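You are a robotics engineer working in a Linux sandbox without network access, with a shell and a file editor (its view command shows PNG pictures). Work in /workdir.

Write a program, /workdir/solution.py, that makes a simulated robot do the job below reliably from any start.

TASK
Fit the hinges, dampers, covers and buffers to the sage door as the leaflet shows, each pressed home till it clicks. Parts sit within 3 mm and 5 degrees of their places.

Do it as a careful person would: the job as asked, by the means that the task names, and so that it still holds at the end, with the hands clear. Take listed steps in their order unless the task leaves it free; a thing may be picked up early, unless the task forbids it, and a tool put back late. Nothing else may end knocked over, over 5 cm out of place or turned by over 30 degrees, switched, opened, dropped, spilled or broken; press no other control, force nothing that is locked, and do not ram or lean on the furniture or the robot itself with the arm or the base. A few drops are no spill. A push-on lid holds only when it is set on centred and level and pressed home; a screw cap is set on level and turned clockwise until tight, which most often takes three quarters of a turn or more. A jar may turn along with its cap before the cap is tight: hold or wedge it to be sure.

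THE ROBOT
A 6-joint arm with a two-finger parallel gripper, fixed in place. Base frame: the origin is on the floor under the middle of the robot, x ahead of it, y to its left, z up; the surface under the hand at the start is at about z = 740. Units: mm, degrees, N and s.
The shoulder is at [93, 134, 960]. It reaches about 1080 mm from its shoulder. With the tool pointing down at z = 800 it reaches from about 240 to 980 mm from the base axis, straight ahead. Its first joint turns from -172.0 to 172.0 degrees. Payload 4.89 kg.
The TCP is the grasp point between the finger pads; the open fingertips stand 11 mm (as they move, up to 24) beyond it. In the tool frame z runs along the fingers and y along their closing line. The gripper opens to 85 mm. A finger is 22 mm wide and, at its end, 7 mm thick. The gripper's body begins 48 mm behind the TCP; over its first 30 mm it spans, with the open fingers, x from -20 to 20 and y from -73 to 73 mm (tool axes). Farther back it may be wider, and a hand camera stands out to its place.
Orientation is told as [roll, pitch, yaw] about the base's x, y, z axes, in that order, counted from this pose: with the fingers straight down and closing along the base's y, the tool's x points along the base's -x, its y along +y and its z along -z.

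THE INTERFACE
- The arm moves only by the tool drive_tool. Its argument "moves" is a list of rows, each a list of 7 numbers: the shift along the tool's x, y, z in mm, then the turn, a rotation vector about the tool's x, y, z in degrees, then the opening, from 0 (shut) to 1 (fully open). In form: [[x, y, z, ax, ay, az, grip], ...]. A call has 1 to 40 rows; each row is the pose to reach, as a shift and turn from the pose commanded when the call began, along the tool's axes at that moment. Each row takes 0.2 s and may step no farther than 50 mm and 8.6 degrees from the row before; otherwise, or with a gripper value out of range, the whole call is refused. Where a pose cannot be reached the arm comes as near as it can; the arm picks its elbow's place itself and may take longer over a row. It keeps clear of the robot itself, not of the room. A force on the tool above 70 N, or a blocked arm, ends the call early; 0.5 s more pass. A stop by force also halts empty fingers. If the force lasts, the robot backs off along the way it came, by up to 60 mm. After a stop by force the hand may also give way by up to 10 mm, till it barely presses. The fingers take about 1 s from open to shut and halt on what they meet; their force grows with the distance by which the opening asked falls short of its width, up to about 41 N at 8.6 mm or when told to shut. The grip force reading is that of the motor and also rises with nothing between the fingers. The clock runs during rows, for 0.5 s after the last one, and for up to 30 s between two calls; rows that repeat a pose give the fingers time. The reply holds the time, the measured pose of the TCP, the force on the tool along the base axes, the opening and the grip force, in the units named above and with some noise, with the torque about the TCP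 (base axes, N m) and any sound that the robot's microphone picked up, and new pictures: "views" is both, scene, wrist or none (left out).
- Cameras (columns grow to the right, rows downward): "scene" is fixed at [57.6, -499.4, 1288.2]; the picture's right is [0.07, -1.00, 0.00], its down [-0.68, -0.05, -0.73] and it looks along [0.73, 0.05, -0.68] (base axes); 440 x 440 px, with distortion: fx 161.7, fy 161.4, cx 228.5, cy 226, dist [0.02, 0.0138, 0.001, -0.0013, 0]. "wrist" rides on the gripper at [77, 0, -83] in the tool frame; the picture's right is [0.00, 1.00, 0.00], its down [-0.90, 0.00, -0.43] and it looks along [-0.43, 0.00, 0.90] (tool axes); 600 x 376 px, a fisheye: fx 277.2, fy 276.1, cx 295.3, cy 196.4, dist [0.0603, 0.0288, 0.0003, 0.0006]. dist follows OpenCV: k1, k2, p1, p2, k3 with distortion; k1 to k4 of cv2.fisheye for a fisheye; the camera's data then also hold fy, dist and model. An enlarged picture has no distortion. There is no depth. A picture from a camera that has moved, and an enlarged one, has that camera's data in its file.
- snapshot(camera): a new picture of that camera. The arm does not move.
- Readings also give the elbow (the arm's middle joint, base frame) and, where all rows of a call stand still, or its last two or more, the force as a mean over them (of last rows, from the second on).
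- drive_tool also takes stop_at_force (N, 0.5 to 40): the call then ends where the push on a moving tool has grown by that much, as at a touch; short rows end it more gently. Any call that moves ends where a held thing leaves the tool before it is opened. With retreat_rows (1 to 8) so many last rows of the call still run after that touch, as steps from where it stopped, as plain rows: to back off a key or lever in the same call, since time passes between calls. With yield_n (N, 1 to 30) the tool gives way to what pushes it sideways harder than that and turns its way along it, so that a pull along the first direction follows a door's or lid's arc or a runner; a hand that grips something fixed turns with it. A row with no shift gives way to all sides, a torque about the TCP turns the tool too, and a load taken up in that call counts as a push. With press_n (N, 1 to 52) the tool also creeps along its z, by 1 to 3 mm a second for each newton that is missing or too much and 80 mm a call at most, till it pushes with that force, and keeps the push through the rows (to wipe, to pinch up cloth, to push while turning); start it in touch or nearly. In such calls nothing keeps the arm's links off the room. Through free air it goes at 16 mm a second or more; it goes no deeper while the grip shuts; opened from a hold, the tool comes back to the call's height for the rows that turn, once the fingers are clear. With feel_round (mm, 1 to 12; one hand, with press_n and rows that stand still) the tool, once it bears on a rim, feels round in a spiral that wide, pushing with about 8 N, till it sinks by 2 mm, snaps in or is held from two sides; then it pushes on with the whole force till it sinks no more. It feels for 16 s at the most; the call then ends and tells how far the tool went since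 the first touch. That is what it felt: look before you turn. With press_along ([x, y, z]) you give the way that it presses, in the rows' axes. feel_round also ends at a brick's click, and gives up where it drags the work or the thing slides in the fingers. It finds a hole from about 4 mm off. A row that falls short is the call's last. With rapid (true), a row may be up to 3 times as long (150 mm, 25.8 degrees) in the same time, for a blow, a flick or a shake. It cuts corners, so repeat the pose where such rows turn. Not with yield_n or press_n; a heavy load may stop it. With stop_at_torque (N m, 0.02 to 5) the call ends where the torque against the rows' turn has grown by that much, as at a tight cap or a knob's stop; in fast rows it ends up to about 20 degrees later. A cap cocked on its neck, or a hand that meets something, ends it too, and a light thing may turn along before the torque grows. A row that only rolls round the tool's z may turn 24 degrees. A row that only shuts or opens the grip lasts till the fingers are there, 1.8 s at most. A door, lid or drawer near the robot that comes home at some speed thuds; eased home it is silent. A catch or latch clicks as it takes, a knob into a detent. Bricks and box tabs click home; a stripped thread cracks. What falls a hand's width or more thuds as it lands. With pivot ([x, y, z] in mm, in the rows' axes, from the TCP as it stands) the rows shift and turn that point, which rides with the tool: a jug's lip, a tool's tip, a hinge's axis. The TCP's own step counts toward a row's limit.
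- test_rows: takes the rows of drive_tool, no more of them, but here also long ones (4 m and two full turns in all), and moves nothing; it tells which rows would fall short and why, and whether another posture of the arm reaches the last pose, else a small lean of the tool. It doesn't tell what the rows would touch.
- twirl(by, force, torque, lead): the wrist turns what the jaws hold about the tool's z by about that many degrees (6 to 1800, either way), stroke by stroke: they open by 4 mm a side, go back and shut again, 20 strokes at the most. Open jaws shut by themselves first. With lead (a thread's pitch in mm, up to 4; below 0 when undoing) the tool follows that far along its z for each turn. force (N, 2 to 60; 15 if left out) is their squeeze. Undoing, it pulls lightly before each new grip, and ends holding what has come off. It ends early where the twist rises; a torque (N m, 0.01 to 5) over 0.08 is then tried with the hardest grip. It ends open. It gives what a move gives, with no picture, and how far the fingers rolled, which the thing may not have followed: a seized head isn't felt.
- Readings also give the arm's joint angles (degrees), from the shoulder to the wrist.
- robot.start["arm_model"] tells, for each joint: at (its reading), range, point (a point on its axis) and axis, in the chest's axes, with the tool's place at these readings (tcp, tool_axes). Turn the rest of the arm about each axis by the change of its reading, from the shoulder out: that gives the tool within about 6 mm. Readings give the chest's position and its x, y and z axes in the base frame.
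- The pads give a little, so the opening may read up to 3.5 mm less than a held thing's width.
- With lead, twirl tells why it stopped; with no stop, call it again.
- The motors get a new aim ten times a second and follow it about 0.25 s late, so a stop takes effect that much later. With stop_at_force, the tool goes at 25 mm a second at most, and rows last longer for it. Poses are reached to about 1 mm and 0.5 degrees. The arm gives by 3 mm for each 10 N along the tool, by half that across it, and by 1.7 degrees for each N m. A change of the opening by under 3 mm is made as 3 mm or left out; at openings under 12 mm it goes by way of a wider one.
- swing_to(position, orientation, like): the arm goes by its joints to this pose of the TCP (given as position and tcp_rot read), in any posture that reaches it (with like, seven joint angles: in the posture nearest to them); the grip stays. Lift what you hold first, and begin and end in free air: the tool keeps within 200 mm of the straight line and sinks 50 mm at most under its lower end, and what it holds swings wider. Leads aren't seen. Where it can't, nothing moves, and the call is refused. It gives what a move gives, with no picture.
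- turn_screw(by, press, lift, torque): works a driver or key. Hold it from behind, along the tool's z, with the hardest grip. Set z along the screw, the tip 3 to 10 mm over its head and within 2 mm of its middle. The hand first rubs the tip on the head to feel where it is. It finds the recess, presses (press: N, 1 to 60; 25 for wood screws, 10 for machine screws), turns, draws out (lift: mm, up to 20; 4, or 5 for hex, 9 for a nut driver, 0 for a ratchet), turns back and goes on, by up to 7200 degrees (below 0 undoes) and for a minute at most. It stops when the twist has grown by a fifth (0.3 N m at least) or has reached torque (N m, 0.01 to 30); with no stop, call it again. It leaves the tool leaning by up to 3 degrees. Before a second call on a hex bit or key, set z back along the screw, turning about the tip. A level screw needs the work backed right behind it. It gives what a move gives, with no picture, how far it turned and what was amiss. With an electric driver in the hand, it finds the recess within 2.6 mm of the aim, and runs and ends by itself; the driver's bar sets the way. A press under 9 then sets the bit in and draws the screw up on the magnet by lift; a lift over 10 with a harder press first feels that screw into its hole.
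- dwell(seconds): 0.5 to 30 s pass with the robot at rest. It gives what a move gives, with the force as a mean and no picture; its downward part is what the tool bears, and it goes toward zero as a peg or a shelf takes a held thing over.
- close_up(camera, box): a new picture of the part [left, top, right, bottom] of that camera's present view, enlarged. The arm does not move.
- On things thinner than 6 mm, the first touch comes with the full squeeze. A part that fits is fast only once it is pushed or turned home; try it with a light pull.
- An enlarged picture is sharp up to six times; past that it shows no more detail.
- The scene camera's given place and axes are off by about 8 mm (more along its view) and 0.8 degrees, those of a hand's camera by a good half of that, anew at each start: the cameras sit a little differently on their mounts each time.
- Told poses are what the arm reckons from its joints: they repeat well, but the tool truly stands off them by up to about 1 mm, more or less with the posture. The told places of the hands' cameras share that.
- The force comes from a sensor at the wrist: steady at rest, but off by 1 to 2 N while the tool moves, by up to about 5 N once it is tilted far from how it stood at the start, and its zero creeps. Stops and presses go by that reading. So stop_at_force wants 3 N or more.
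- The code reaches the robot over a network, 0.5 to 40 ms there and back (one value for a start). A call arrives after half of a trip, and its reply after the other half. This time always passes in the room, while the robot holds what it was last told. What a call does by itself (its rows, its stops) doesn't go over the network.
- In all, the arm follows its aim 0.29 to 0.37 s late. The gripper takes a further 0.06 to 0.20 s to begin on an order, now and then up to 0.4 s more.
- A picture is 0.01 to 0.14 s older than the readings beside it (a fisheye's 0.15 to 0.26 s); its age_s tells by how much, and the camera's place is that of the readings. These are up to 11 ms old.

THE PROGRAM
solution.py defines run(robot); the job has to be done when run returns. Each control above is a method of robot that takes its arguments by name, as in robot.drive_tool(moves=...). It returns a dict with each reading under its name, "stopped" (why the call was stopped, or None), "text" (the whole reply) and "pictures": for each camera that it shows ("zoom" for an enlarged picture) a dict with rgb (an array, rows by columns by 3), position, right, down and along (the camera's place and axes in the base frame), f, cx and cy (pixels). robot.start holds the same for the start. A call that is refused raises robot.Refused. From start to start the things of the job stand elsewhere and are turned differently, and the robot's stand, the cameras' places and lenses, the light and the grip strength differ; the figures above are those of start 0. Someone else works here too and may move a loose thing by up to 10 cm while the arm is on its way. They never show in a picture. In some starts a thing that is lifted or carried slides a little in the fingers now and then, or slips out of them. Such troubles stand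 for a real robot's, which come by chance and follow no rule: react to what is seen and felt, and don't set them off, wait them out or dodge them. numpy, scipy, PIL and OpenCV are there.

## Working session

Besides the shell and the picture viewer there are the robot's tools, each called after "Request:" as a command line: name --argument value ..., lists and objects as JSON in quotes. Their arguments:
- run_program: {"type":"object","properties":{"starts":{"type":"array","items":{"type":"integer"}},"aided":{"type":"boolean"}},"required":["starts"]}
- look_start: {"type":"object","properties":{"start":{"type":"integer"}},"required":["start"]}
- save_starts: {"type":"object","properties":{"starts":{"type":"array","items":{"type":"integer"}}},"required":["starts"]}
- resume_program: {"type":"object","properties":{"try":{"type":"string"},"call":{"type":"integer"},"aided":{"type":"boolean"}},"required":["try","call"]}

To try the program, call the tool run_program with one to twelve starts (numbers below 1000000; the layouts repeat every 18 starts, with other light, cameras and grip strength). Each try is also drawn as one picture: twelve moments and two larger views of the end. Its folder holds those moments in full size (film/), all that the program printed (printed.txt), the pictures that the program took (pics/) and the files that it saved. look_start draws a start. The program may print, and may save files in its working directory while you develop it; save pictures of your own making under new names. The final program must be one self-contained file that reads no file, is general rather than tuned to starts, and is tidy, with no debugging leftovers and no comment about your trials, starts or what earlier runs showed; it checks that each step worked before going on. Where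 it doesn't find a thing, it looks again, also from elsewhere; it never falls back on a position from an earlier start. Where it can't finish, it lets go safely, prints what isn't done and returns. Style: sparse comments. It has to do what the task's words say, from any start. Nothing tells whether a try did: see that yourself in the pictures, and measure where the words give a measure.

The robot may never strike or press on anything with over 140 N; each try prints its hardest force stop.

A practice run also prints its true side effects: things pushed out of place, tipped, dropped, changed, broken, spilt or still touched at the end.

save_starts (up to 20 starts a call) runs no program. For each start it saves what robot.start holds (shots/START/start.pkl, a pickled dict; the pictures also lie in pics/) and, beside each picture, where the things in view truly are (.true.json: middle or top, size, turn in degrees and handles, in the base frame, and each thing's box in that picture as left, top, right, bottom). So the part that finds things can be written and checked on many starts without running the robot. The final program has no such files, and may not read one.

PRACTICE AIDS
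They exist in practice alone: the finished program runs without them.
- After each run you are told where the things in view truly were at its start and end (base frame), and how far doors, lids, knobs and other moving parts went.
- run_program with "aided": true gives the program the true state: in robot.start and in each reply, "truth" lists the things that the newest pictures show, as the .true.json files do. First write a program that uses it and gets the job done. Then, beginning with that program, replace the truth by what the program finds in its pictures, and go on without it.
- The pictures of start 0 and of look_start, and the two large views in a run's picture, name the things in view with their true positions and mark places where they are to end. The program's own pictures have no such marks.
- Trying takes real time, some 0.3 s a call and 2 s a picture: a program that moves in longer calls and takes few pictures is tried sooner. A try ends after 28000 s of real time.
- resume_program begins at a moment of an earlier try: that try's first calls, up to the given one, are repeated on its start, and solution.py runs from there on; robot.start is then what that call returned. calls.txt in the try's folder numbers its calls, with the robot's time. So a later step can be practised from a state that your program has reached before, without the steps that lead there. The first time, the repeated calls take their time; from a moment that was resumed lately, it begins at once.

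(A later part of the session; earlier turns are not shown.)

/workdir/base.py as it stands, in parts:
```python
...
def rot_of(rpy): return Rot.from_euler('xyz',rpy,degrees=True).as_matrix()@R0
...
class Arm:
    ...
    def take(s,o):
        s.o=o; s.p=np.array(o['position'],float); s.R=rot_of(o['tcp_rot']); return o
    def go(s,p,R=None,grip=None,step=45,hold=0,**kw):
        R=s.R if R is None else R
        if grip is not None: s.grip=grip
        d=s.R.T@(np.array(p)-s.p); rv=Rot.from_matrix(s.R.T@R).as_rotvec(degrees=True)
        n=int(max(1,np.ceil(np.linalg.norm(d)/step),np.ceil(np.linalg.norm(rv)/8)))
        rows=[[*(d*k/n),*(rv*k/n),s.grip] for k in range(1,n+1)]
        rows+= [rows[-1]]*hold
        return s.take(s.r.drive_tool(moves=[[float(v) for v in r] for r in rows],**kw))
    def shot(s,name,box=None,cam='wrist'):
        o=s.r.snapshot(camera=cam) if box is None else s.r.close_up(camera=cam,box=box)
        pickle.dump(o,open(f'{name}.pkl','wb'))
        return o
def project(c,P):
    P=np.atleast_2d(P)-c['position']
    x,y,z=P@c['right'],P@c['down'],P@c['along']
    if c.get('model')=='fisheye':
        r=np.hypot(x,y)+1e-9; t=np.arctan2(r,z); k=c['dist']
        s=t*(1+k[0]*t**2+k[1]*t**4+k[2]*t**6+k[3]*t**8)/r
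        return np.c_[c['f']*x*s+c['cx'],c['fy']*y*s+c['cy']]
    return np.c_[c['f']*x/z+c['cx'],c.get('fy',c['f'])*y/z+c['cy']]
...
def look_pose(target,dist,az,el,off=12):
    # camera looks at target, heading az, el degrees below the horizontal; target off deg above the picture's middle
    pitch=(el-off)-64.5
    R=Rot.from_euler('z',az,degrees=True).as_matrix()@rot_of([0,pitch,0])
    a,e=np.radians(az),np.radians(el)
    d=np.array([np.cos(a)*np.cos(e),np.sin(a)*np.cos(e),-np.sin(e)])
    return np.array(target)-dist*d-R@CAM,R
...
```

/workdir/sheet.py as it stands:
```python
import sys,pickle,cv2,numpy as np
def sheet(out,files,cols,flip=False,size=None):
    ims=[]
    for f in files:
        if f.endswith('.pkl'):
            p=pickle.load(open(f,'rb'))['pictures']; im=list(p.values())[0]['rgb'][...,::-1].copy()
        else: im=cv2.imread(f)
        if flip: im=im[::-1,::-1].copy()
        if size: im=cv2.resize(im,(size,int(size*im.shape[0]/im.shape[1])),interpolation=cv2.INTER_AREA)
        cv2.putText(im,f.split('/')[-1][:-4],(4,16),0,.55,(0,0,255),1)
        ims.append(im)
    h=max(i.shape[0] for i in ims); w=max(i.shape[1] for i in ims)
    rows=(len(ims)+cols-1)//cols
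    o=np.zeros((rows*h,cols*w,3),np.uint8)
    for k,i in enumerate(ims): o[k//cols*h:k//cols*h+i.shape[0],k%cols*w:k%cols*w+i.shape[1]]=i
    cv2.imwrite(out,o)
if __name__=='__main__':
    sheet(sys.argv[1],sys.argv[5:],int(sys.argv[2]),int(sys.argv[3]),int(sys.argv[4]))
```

View /workdir/view/a.png

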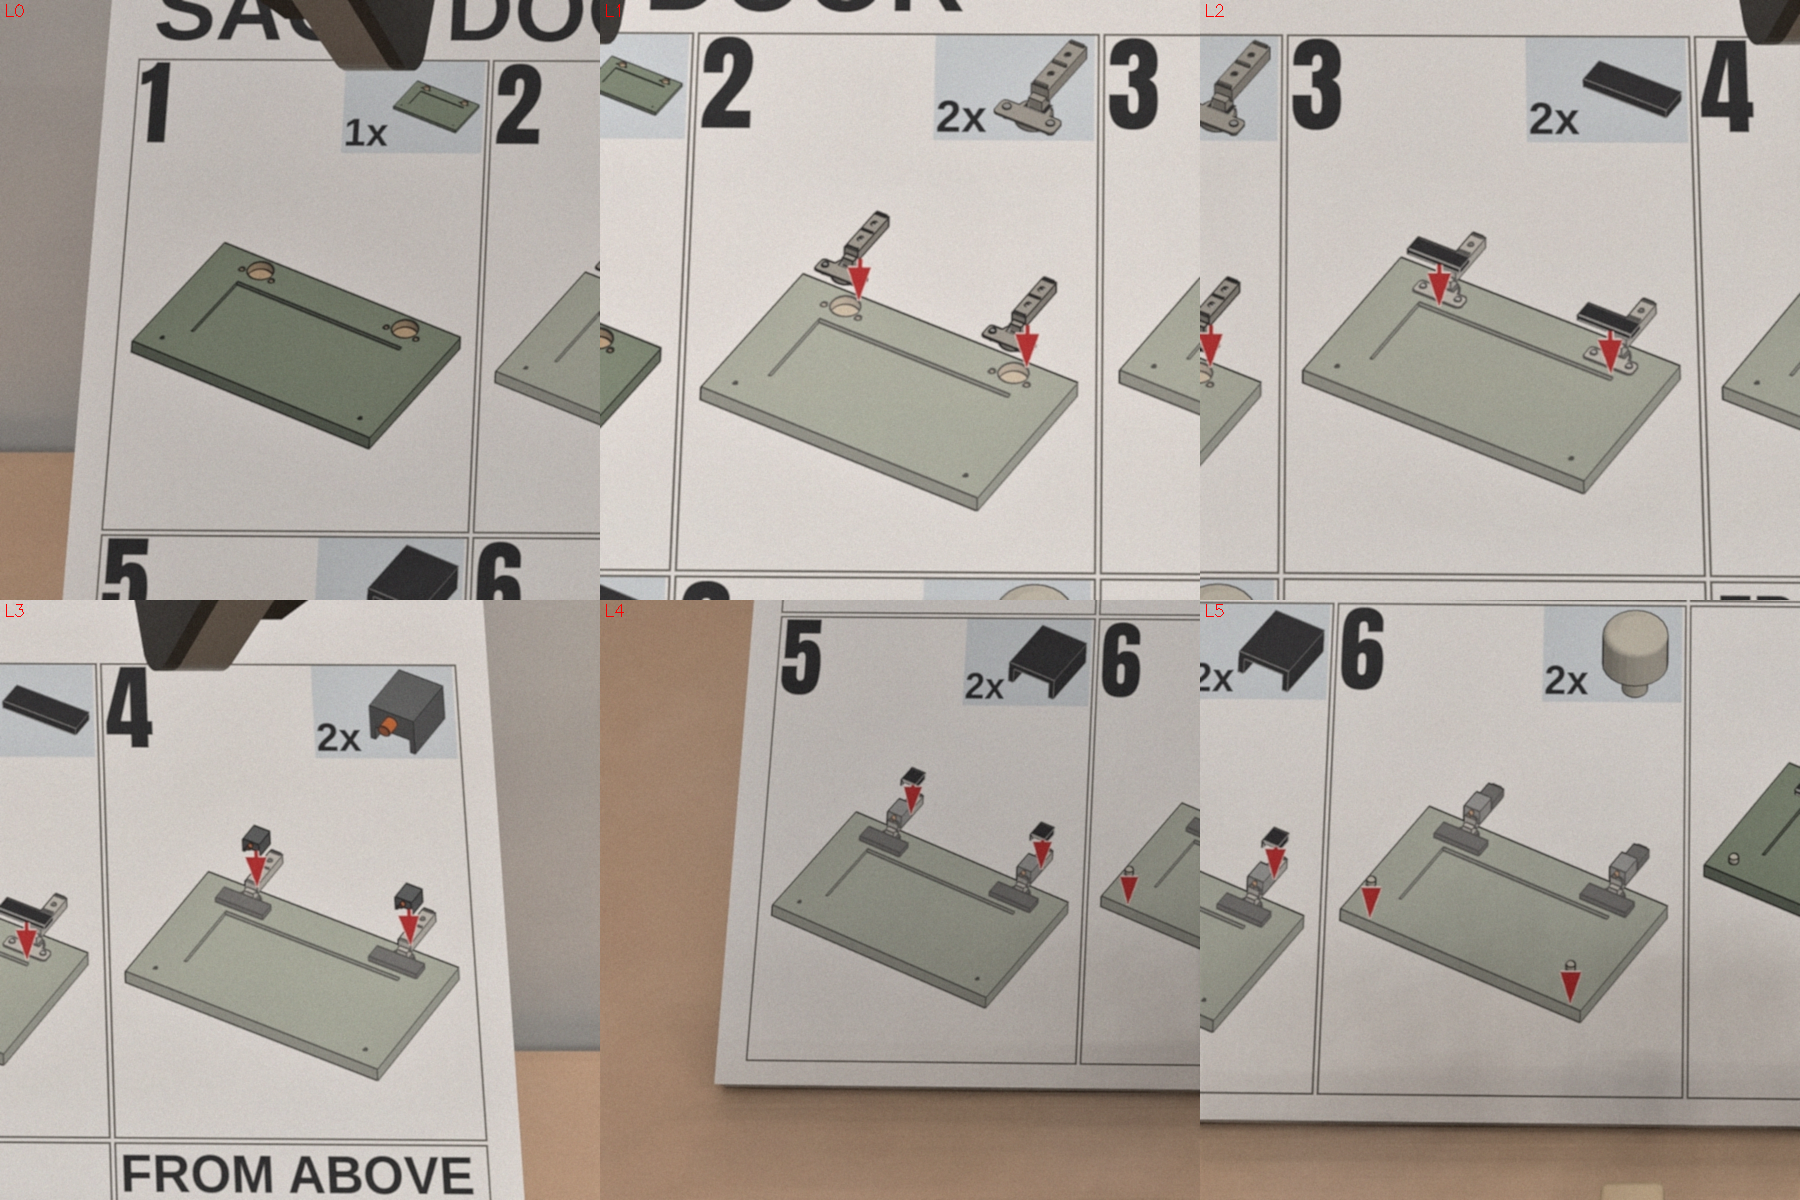

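View /workdir/view/b.png

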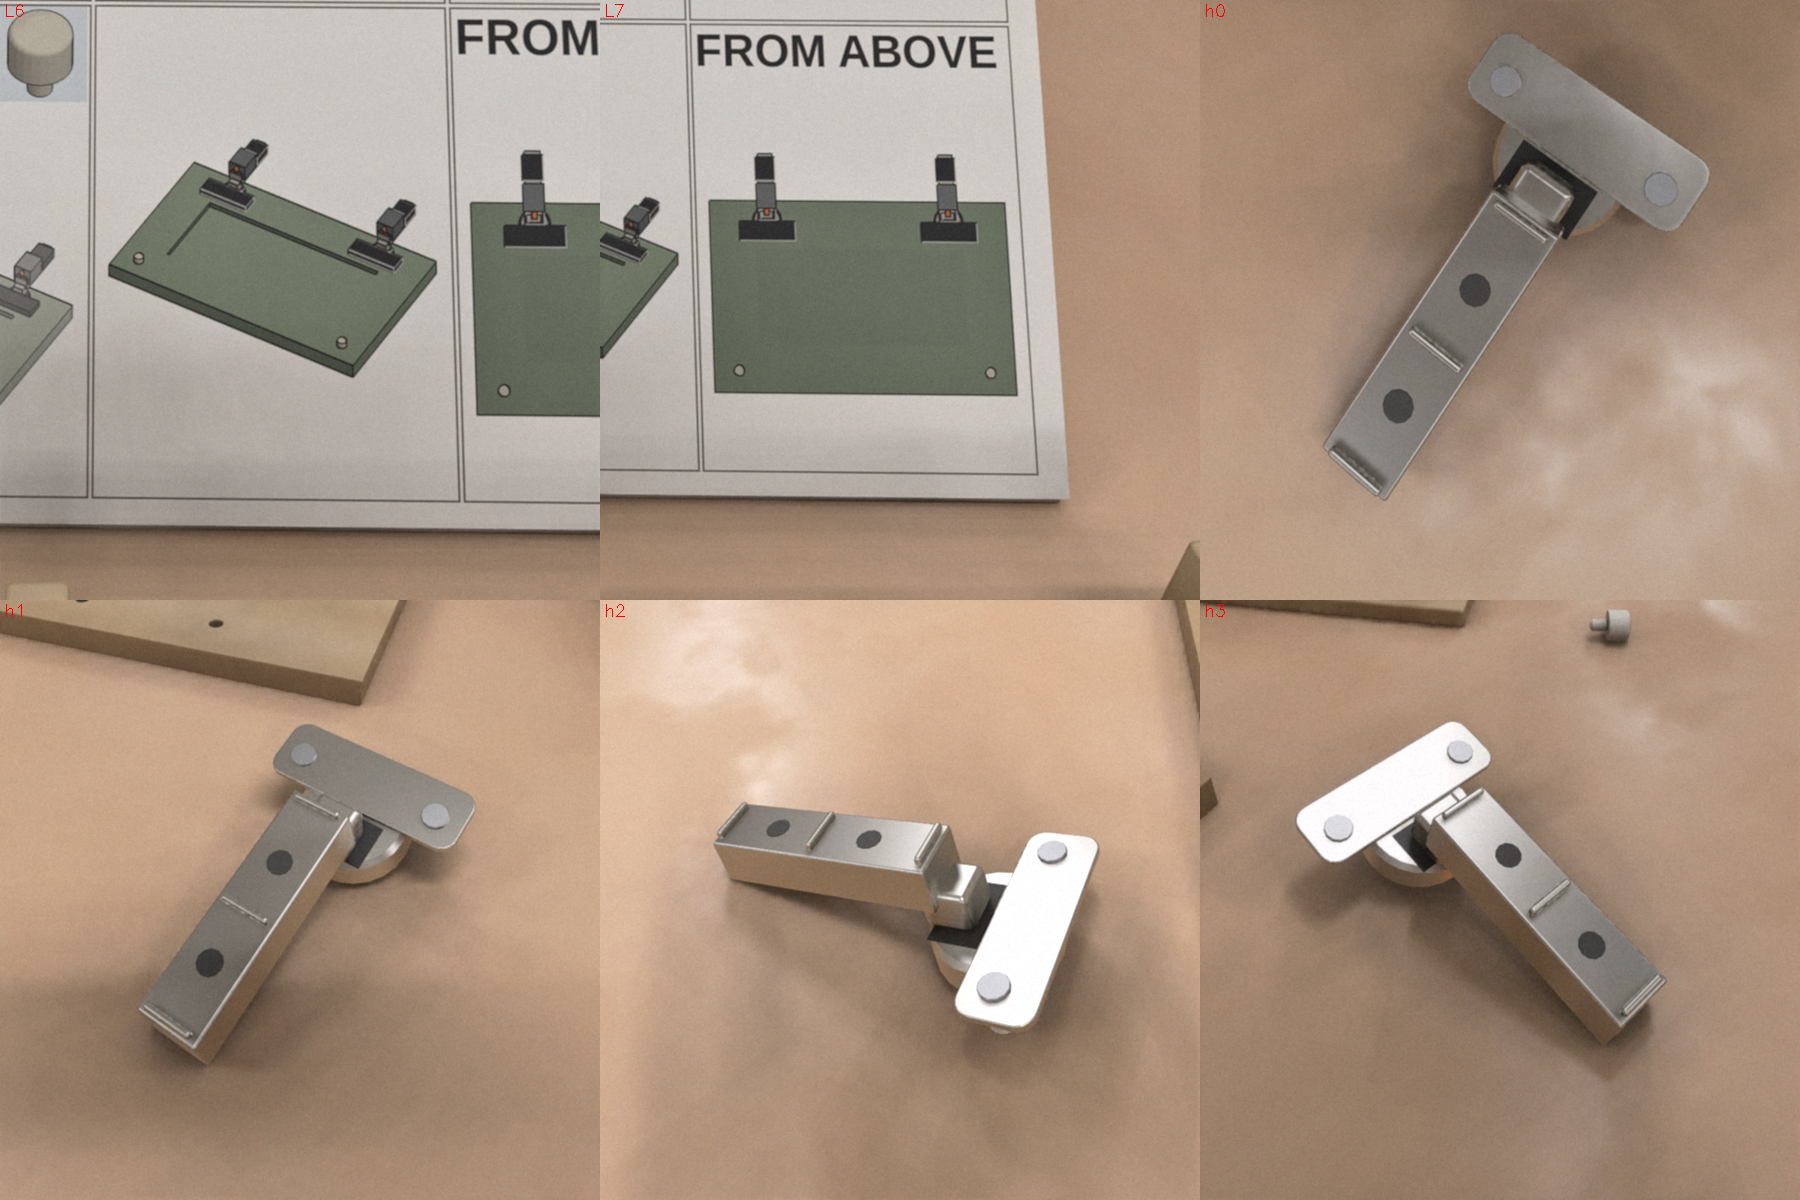

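```bash
cd /workdir; r=runs/005_start4; python3 sheet.py view/a.png 4 1 450 $r/cc{0,1,2,3}.pkl $r/d{3,4}.pkl $r/ac{3,4}.pkl $r/bu{3,4}.pkl $r/h4.pkl $r/cc4.pkl
```

```text
(no output)
```

View /workdir/view/a.png

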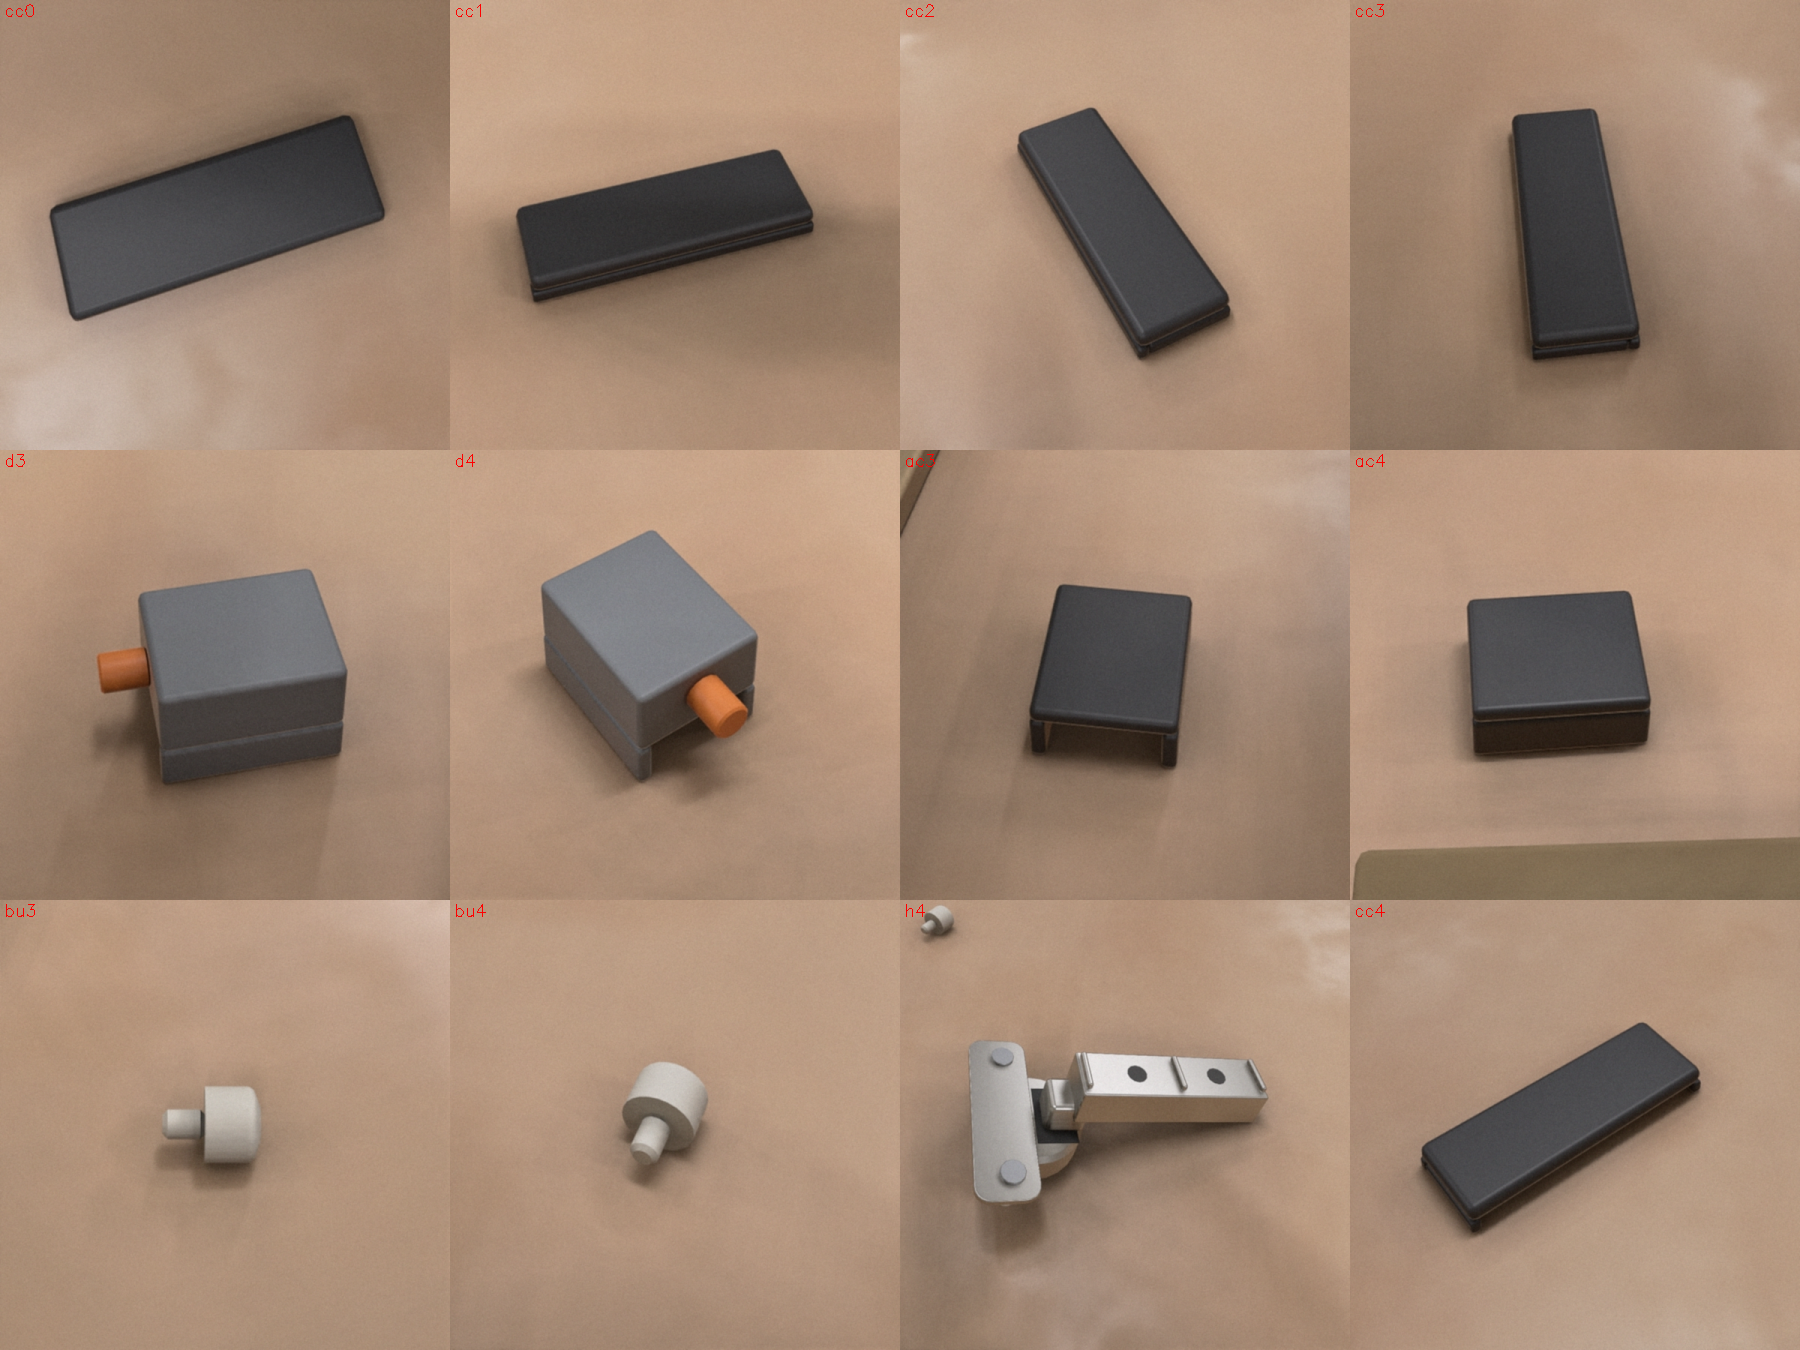

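Request:
save_starts --starts '[18,19,21,22,26,30,40]'

```text
shots/18: start.pkl, pics/000_scene.true.json, pics/000_wrist.true.json
shots/19: start.pkl, pics/000_scene.true.json, pics/000_wrist.true.json
shots/21: start.pkl, pics/000_scene.true.json, pics/000_wrist.true.json
shots/22: start.pkl, pics/000_scene.true.json, pics/000_wrist.true.json
shots/26: start.pkl, pics/000_scene.true.json, pics/000_wrist.true.json
shots/30: start.pkl, pics/000_scene.true.json, pics/000_wrist.true.json
shots/40: start.pkl, pics/000_scene.true.json, pics/000_wrist.true.json
```

```bash
cd /workdir; cat > kin.py <<'E'
import numpy as np
from scipy.spatial.transform import Rotation as Rot
def rotv(axis,deg): return Rot.from_rotvec(np.asarray(axis,float)*np.radians(deg)).as_matrix()
BASE=np.array([60.,0,960]); L1,L2,D4,D5,D6=425.,392.,134.,100.2,241.7
LO=np.array([-170,-95,2,-66,-170,-175.]); HI=np.array([170,112,164,273,170,175.])
def fk(q):
    a=np.radians(q); er=np.array([np.cos(a[0]),np.sin(a[0]),0]); ez=np.array([0,0,1.]); et=np.cross(ez,er)
    el=BASE+L1*(np.sin(a[1])*er+np.cos(a[1])*ez); v=el+L2*(np.sin(a[1]+a[2])*er+np.cos(a[1]+a[2])*ez)
    b=a[3]-a[1]-a[2]; d=np.cos(b)*er+np.sin(b)*ez; n=np.cross(et,d)
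    z=np.sin(a[4])*n+np.cos(a[4])*et
    x0=-d; y0=np.cross(z,x0); x=np.cos(a[5])*x0+np.sin(a[5])*y0
    w=v+D4*et+D5*d
    return w+D6*z,np.c_[x,np.cross(z,x),z],(el,v,v+D4*et,w)
def ik(p,R,flip=1):
    z=R[:,2]; w=p-D6*z-BASE; h=np.hypot(w[0],w[1])
    if h<D4+1: return None
    q1=np.arctan2(w[1],w[0])-np.arcsin(D4/h)
    er=np.array([np.cos(q1),np.sin(q1),0]); et=np.array([-er[1],er[0],0])
    d=flip*np.cross(z,et); s=np.linalg.norm(d); d/=s
    v=w-D5*d; r,hz=v@er,v[2]
    c=(r*r+hz*hz-L1*L1-L2*L2)/(2*L1*L2)
    if abs(c)>=1: return None
    q3=np.arccos(c); q2=np.arctan2(r,hz)-np.arctan2(L2*np.sin(q3),L1+L2*c)
    q4=q2+q3+np.arctan2(d[2],d@er); q5=np.arctan2(flip*s,z@et)
    q6=np.arctan2(R[:,0]@np.cross(z,-d),R[:,0]@-d)
    q=np.degrees([q1,q2,q3,q4,q5,q6]); q[3]=(q[3]+76)%360-76
    return q
if __name__=='__main__':
    from base import rot_of
    for p,r,q in [([812.3,248.3,1047.8],[0,-41.3,.1],[10.7,28,87.8,156.6,97,8]),([561.4,15.5,1113.9],[.2,-.2,-.5],[-13.8,-1.2,95.4,94.5,89.8,-13.4]),([128.6,443.1,1069.7],[0,0,0],[63.8,-7.9,108.1,100.2,90,63.8])]:
        s=ik(np.array(p),rot_of(r)); print(s.round(1),q,fk(s)[0].round(1),np.abs(fk(s)[1]-rot_of(r)).max())
        s=ik(np.array(p),rot_of(r),-1); print(s.round(1),fk(s)[0].round(1),np.abs(fk(s)[1]-rot_of(r)).max())
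E
python3 kin.py; python3 - <<'E'
import json,pickle
for i in (0,18,1,19,3,21,4,22,40,8,26,12,30):
    t=json.load(open(f'/workdir/shots/{i}/pics/000_scene.true.json')); d=pickle.load(open(f'/workdir/shots/{i}/start.pkl','rb'))
    print(i,d['position'],d['pictures']['scene']['position'],d['pictures']['scene']['f'],[(x['centre'][:2],x['yaw']) for x in t['things'][:3]])
E
```

```text
[ 10.7  28.1  87.8 156.7  97.    8. ] [10.7, 28, 87.8, 156.6, 97, 8] [ 812.3  248.3 1047.8] 4.440892098500626e-16
[  10.7   47.9   34.7  -56.5  -97.  -172. ] [ 812.3  248.3 1047.8] 3.5301622736128024e-16
[-13.8  -1.2  95.5  94.5  89.8 -13.3] [-13.8, -1.2, 95.4, 94.5, 89.8, -13.4] [ 561.4   15.5 1113.9] 4.436555289810684e-16
[-13.8  26.7  60.9 267.8 -89.8 166.7] [ 561.4   15.5 1113.9] 5.39499001028787e-16
[ 63.8  -7.9 108.1 100.2  90.   63.8] [63.8, -7.9, 108.1, 100.2, 90, 63.8] [ 128.6  443.1 1069.7] 5.494624020618268e-17
[  63.8   19.1   78.2  277.3  -90.  -116.2] [ 128.6  443.1 1069.7] 1.6653345369377348e-16
0 [561.4, 15.5, 1113.9] [  57.6 -499.4 1288.2] 161.7 [([836.0, -239.0], -173.0), ([607.0, -245.0], -128.0), ([425.0, -800.0], 3.0)]
18 [91.8, -492.9, 1076.2] [ 398.  -649.2 1445.1] 161.5 [([836.0, -239.0], -173.0), ([607.0, -245.0], -128.0), ([425.0, -800.0], 3.0)]
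1 [128.6, 443.1, 1069.7] [ 400.9  647.5 1445.3] 167.9 [([265.0, 871.0], -27.0), ([153.0, 603.0], 20.0), ([710.0, 358.0], -52.0)]
19 [528.4, 78.9, 1063.1] [ 223.2  498.4 1445.5] 161.1 [([265.0, 871.0], -27.0), ([153.0, 603.0], 20.0), ([710.0, 358.0], -52.0)]
3 [506.5, -279.1, 1016.3] [ 225.5  645.8 1447.4] 180.1 [([831.0, 642.0], -69.0), ([748.0, 451.0], 84.0), ([835.0, -155.0], -160.0)]
21 [594.7, -99.9, 1039.5] [  57.8  496.1 1449.6] 186.6 [([831.0, 642.0], -69.0), ([748.0, 451.0], 84.0), ([835.0, -155.0], -160.0)]
4 [603.3, -100.3, 1013.3] [ 225.2  496.9 1446.9] 199.0 [([822.0, 578.0], -177.0), ([516.0, 499.0], 54.0), ([681.0, -190.0], -73.0)]
22 [562.5, -155.1, 1088.3] [ 226.5  645.3 1448.6] 180.2 [([822.0, 578.0], -177.0), ([516.0, 499.0], 54.0), ([681.0, -190.0], -73.0)]
40 [596.5, 37.7, 1018.0] [  55.1  497.  1446.7] 168.9 [([822.0, 578.0], -177.0), ([516.0, 499.0], 54.0), ([681.0, -190.0], -73.0)]
8 [574.6, -20.5, 1050.4] [  56.   498.7 1447. ] 170.8 [([351.0, 780.0], -135.0), ([196.0, 948.0], -48.0), ([508.0, 351.0], -168.0)]
26 [560.7, 1.6, 1044.8] [  57.2  498.9 1447.8] 161.5 [([351.0, 780.0], -135.0), ([196.0, 948.0], -48.0), ([508.0, 351.0], -168.0)]
12 [419.8, -408.8, 1094.4] [ 404.3  493.9 1288. ] 161.2 [([633.0, 425.0], 6.0), ([891.0, 332.0], -73.0), ([997.0, -321.0], -53.0)]
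30 [640.6, 2.6, 1011.3] [ 225.7 -494.1 1288.9] 206.1 [([633.0, 425.0], 6.0), ([891.0, 332.0], -73.0), ([997.0, -321.0], -53.0)]
```

```bash
cd /workdir; cat > base2.py <<'E'
def qnow(a):
    q=list(a.o['joint angles']); del q[2]; return np.array(q)
def ok(q): return q is not None and np.all(q>LO+1) and np.all(q<HI-1)
def travel(a,p,R,grip=None,hold=2):
    if grip is not None: a.grip=grip
    q1=ik(np.array(p,float),R); 
    if not ok(q1): print('unreachable',np.round(p),None if q1 is None else q1.round()); return False
    q0=ik(a.p,a.R); q0[5]+=360*round((qnow(a)[5]-q0[5])/360)
    n=1
    while True:
        P=[fk(q0+(q1-q0)*k/n)[:2] for k in range(n+1)]
        if max(np.linalg.norm(P[k][0]-P[k+1][0]) for k in range(n))<45 and max(Rot.from_matrix(P[k][1].T@P[k+1][1]).magnitude() for k in range(n))<np.radians(7.8): break
        n+=1
    P=P[1:]
    while P:
        part,P=P[:18],P[18:]
        rows=[[*(a.R.T@(x-a.p)),*Rot.from_matrix(a.R.T@r).as_rotvec(degrees=True),a.grip] for x,r in part]
        if not P: rows+=[rows[-1]]*hold
        a.take(a.r.drive_tool(moves=[[float(v) for v in r] for r in rows]))
        if a.o['stopped']: print('STOP',a.o['stopped'])
    return True
def zoom_w(a,name,P,half):
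    c=dict(a.r.start['pictures']['wrist']); R=rot_of(a.r.start['tcp_rot']); p=np.array(a.r.start['position'])
    T=a.R@R.T
    c.update(position=a.p+T@(c['position']-p),right=T@c['right'],down=T@c['down'],along=T@c['along'])
    u,v=project(c,P)[0]
    u=np.clip(u,half,600-half); v=np.clip(v,half,376-half)
    o=a.r.close_up(camera='wrist',box=[int(u-half),int(v-half),int(u+half),int(v+half)])
    o['p']=a.p; o['R']=a.R
    pickle.dump(o,open(f'{name}.pkl','wb'))
    return o
E
mk(){ cat base.py > solution.py; sed '/^if __name__/,$d' kin.py >> solution.py; cat base2.py >> solution.py; }; declare -f mk > mk.sh; mk; cat >> solution.py <<'E'
def run(robot):
    a=Arm(robot)
    T=robot.start['truth']
    travel(a,[600,150,1000],rot_of([0,0,0]))
    bore=np.array([772.,260,786])
    for j,(az,el,d,off) in enumerate([(0,88,200,20),(0,50,200,12),(80,55,200,12),(-80,55,200,12),(130,70,200,12),(-130,70,200,12),(0,60,150,-5),(0,85,320,15)]):
        p,R=look_pose(bore,d,az,el,off); p[2]=max(p[2],830)
        if travel(a,p,R): zoom_w(a,f'bore{j}',bore,65)
    for j,c in enumerate([[772,40,786],[598,-5,786],[598,305,786]]):
        for k,az in enumerate((-60,60)):
            p,R=look_pose(c,200,az,65,12)
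            if travel(a,p,R): zoom_w(a,f'hole{j}{k}',c,65)
    for j,(az,el) in enumerate([(0,88),(0,45),(70,45),(-70,45)]):
        p,R=look_pose([700,150,770],420,az,el,10)
        if travel(a,p,R): zoom_w(a,f'door{j}',[700,150,770],170)
    travel(a,[600,350,950],rot_of([0,0,0]))
    for j,(az,el) in enumerate([(0,88),(-10,45),(70,45)]):
        p,R=look_pose([720,540,750],300,az,el,10)
        if travel(a,p,R): zoom_w(a,f'rest{j}',[720,540,750],130)
    travel(a,[520,500,950],rot_of([0,0,0]))
    for j,(az,el) in enumerate([(54,22),(-36,25),(144,25),(54,80),(-126,55)]):
        p,R=look_pose([516,499,753],220,az,el,-5 if el<30 else 12)
        if travel(a,p+[0,0,60],R) and travel(a,p,R): zoom_w(a,f'h{j}',[516,499,753],80); travel(a,p+[0,0,60],R)
    travel(a,[520,300,950],rot_of([0,0,0]))
    for k,ix in (('d',4),('ac',6),('bu',9),('cc',2)):
        c=np.array(T[ix]['centre']); y=T[ix]['yaw']
        travel(a,[c[0],c[1],930],rot_of([0,0,0]))
        for j,(az,el) in enumerate([(0,85),(-90,35),(0,35),(90,45),(-130,55)]):
            p,R=look_pose(c,190,az,el,5 if el<50 else 15); p[2]=max(p[2],830)
            if travel(a,p,R): zoom_w(a,f'{k}{j}',c,65 if k=='cc' else 48)
        travel(a,[c[0],c[1],930],rot_of([0,0,0]))
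    for g in (1,.6,.3,.15,0):
        a.go(a.p,a.R,grip=g,hold=4); print(g,a.o['gripper_width'],a.o['gripper_force'])
        a.shot(f'fing{int(g*100)}',[150,76,450,376])
        c=robot.start['pictures']['scene']; u,v=project(c,a.p+[0,0,70])[0]
        a.shot(f'fs{int(g*100)}',[int(u-36),int(v-36),int(u+36),int(v+36)],'scene')
E
```

```text
(no output)
```

Request:
run_program --starts '[4]' --aided true

```text
start 4: the program ran to its end; ended at 259 s after 136 calls; force stops 0; side effects: none; picture: runs/007_start4/film.png
truly, at the start (base frame, mm): press-in hinge middle [822.0, 578.0, 756.0], turned -177.0 degrees; press-in hinge middle [516.0, 499.0, 753.0], turned 54.0 degrees; cup cover middle [681.0, -190.0, 744.0], turned -73.0 degrees; cup cover middle [612.0, -325.0, 744.0], turned 1.0 degrees; hinge damper middle [427.0, 4.0, 750.0], turned 111.0 degrees; hinge damper middle [841.0, -161.0, 750.0], turned 41.0 degrees; arm cover middle [506.0, 76.0, 745.0], turned 3.0 degrees; arm cover middle [754.0, -339.0, 745.0], turned 144.0 degrees; door buffer middle [761.0, 402.0, 746.0], turned 68.0 degrees; door buffer middle [493.0, 356.0, 746.0], turned -169.0 degrees; bored sage door middle [685.0, 150.0, 776.0], turned -90.0 degrees
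truly, at the end (base frame, mm): press-in hinge middle [822.0, 578.0, 756.0], turned -177.0 degrees; press-in hinge middle [516.0, 499.0, 753.0], turned 54.0 degrees; cup cover middle [681.0, -190.0, 744.0], turned -73.0 degrees; cup cover middle [612.0, -325.0, 744.0], turned 1.0 degrees; hinge damper middle [427.0, 4.0, 750.0], turned 111.0 degrees; hinge damper middle [841.0, -161.0, 750.0], turned 41.0 degrees; arm cover middle [506.0, 76.0, 745.0], turned 3.0 degrees; arm cover middle [754.0, -339.0, 745.0], turned 144.0 degrees; bored sage door middle [685.0, 150.0, 776.0], turned -90.0 degrees
unreachable [765. 540. 951.] None
unreachable [382.   4. 834.] [-45.   8. 175. 209.  66. -40.]
1 85.3 0.0
0.6 51.2 0.0
0.3 25.2 0.0
0.15 12.5 0.1
0 0.0 24.5
```

```bash
cd /workdir; r=$(ls -d runs/*|tail -1); echo $r; python3 sheet.py view/a.png 3 1 0 $r/door{0,1,2}.pkl $r/rest{0,1,2}.pkl;  python3 sheet.py view/b.png 3 1 0 $r/h{0,1,2,3}.pkl $r/bore{0,1}.pkl; python3 sheet.py view/c.png 5 0 360 $r/fing{100,60,30,15,0}.pkl $r/fs{100,60,30,15,0}.pkl
```

```text
runs/007_start4Traceback (most recent call last):
  File "/workdir/sheet.py", line 18, in <module>
    sheet(sys.argv[1],sys.argv[5:],int(sys.argv[2]),int(sys.argv[3]),int(sys.argv[4]))
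    ~~~~~^^^^^^^^^^^^^^^^^^^^^^^^^^^^^^^^^^^^^^^^^^^^^^^^^^^^^^^^^^^^^^^^^^^^^^^^^^^^^
  File "/workdir/sheet.py", line 6, in sheet
    p=pickle.load(open(f,'rb'))['pictures']; im=list(p.values())[0]['rgb'][...,::-1].copy()
                  ~~~~^^^^^^^^
FileNotFoundError: [Errno 2] No such file or directory: 'runs/007_start4/rest0.pkl'
```

```bash
cd /workdir; r=runs/007_start4; python3 sheet.py view/a.png 3 1 0 $r/door{0,1,2,3}.pkl $r/rest{1,2}.pkl; cat $r/calls.txt | head -30 | tr '\n' ';'
```

```text
1 2.3 s drive_tool;2 4.7 s drive_tool;3 4.8 s close_up;4 6.6 s drive_tool;5 6.7 s close_up;6 10.1 s drive_tool;7 10.2 s close_up;8 14.5 s drive_tool;9 16.3 s drive_tool;10 16.4 s close_up;11 20.7 s drive_tool;12 23.8 s drive_tool;13 23.8 s close_up;14 28.2 s drive_tool;15 32.5 s drive_tool;16 32.5 s close_up;17 37.0 s drive_tool;18 37.0 s close_up;19 39.1 s drive_tool;20 39.1 s close_up;21 42.0 s drive_tool;22 42.0 s close_up;23 46.3 s drive_tool;24 46.3 s close_up;25 50.6 s drive_tool;26 50.6 s close_up;27 54.9 s drive_tool;28 55.0 s close_up;29 59.2 s drive_tool;30 59.3 s close_up;
```

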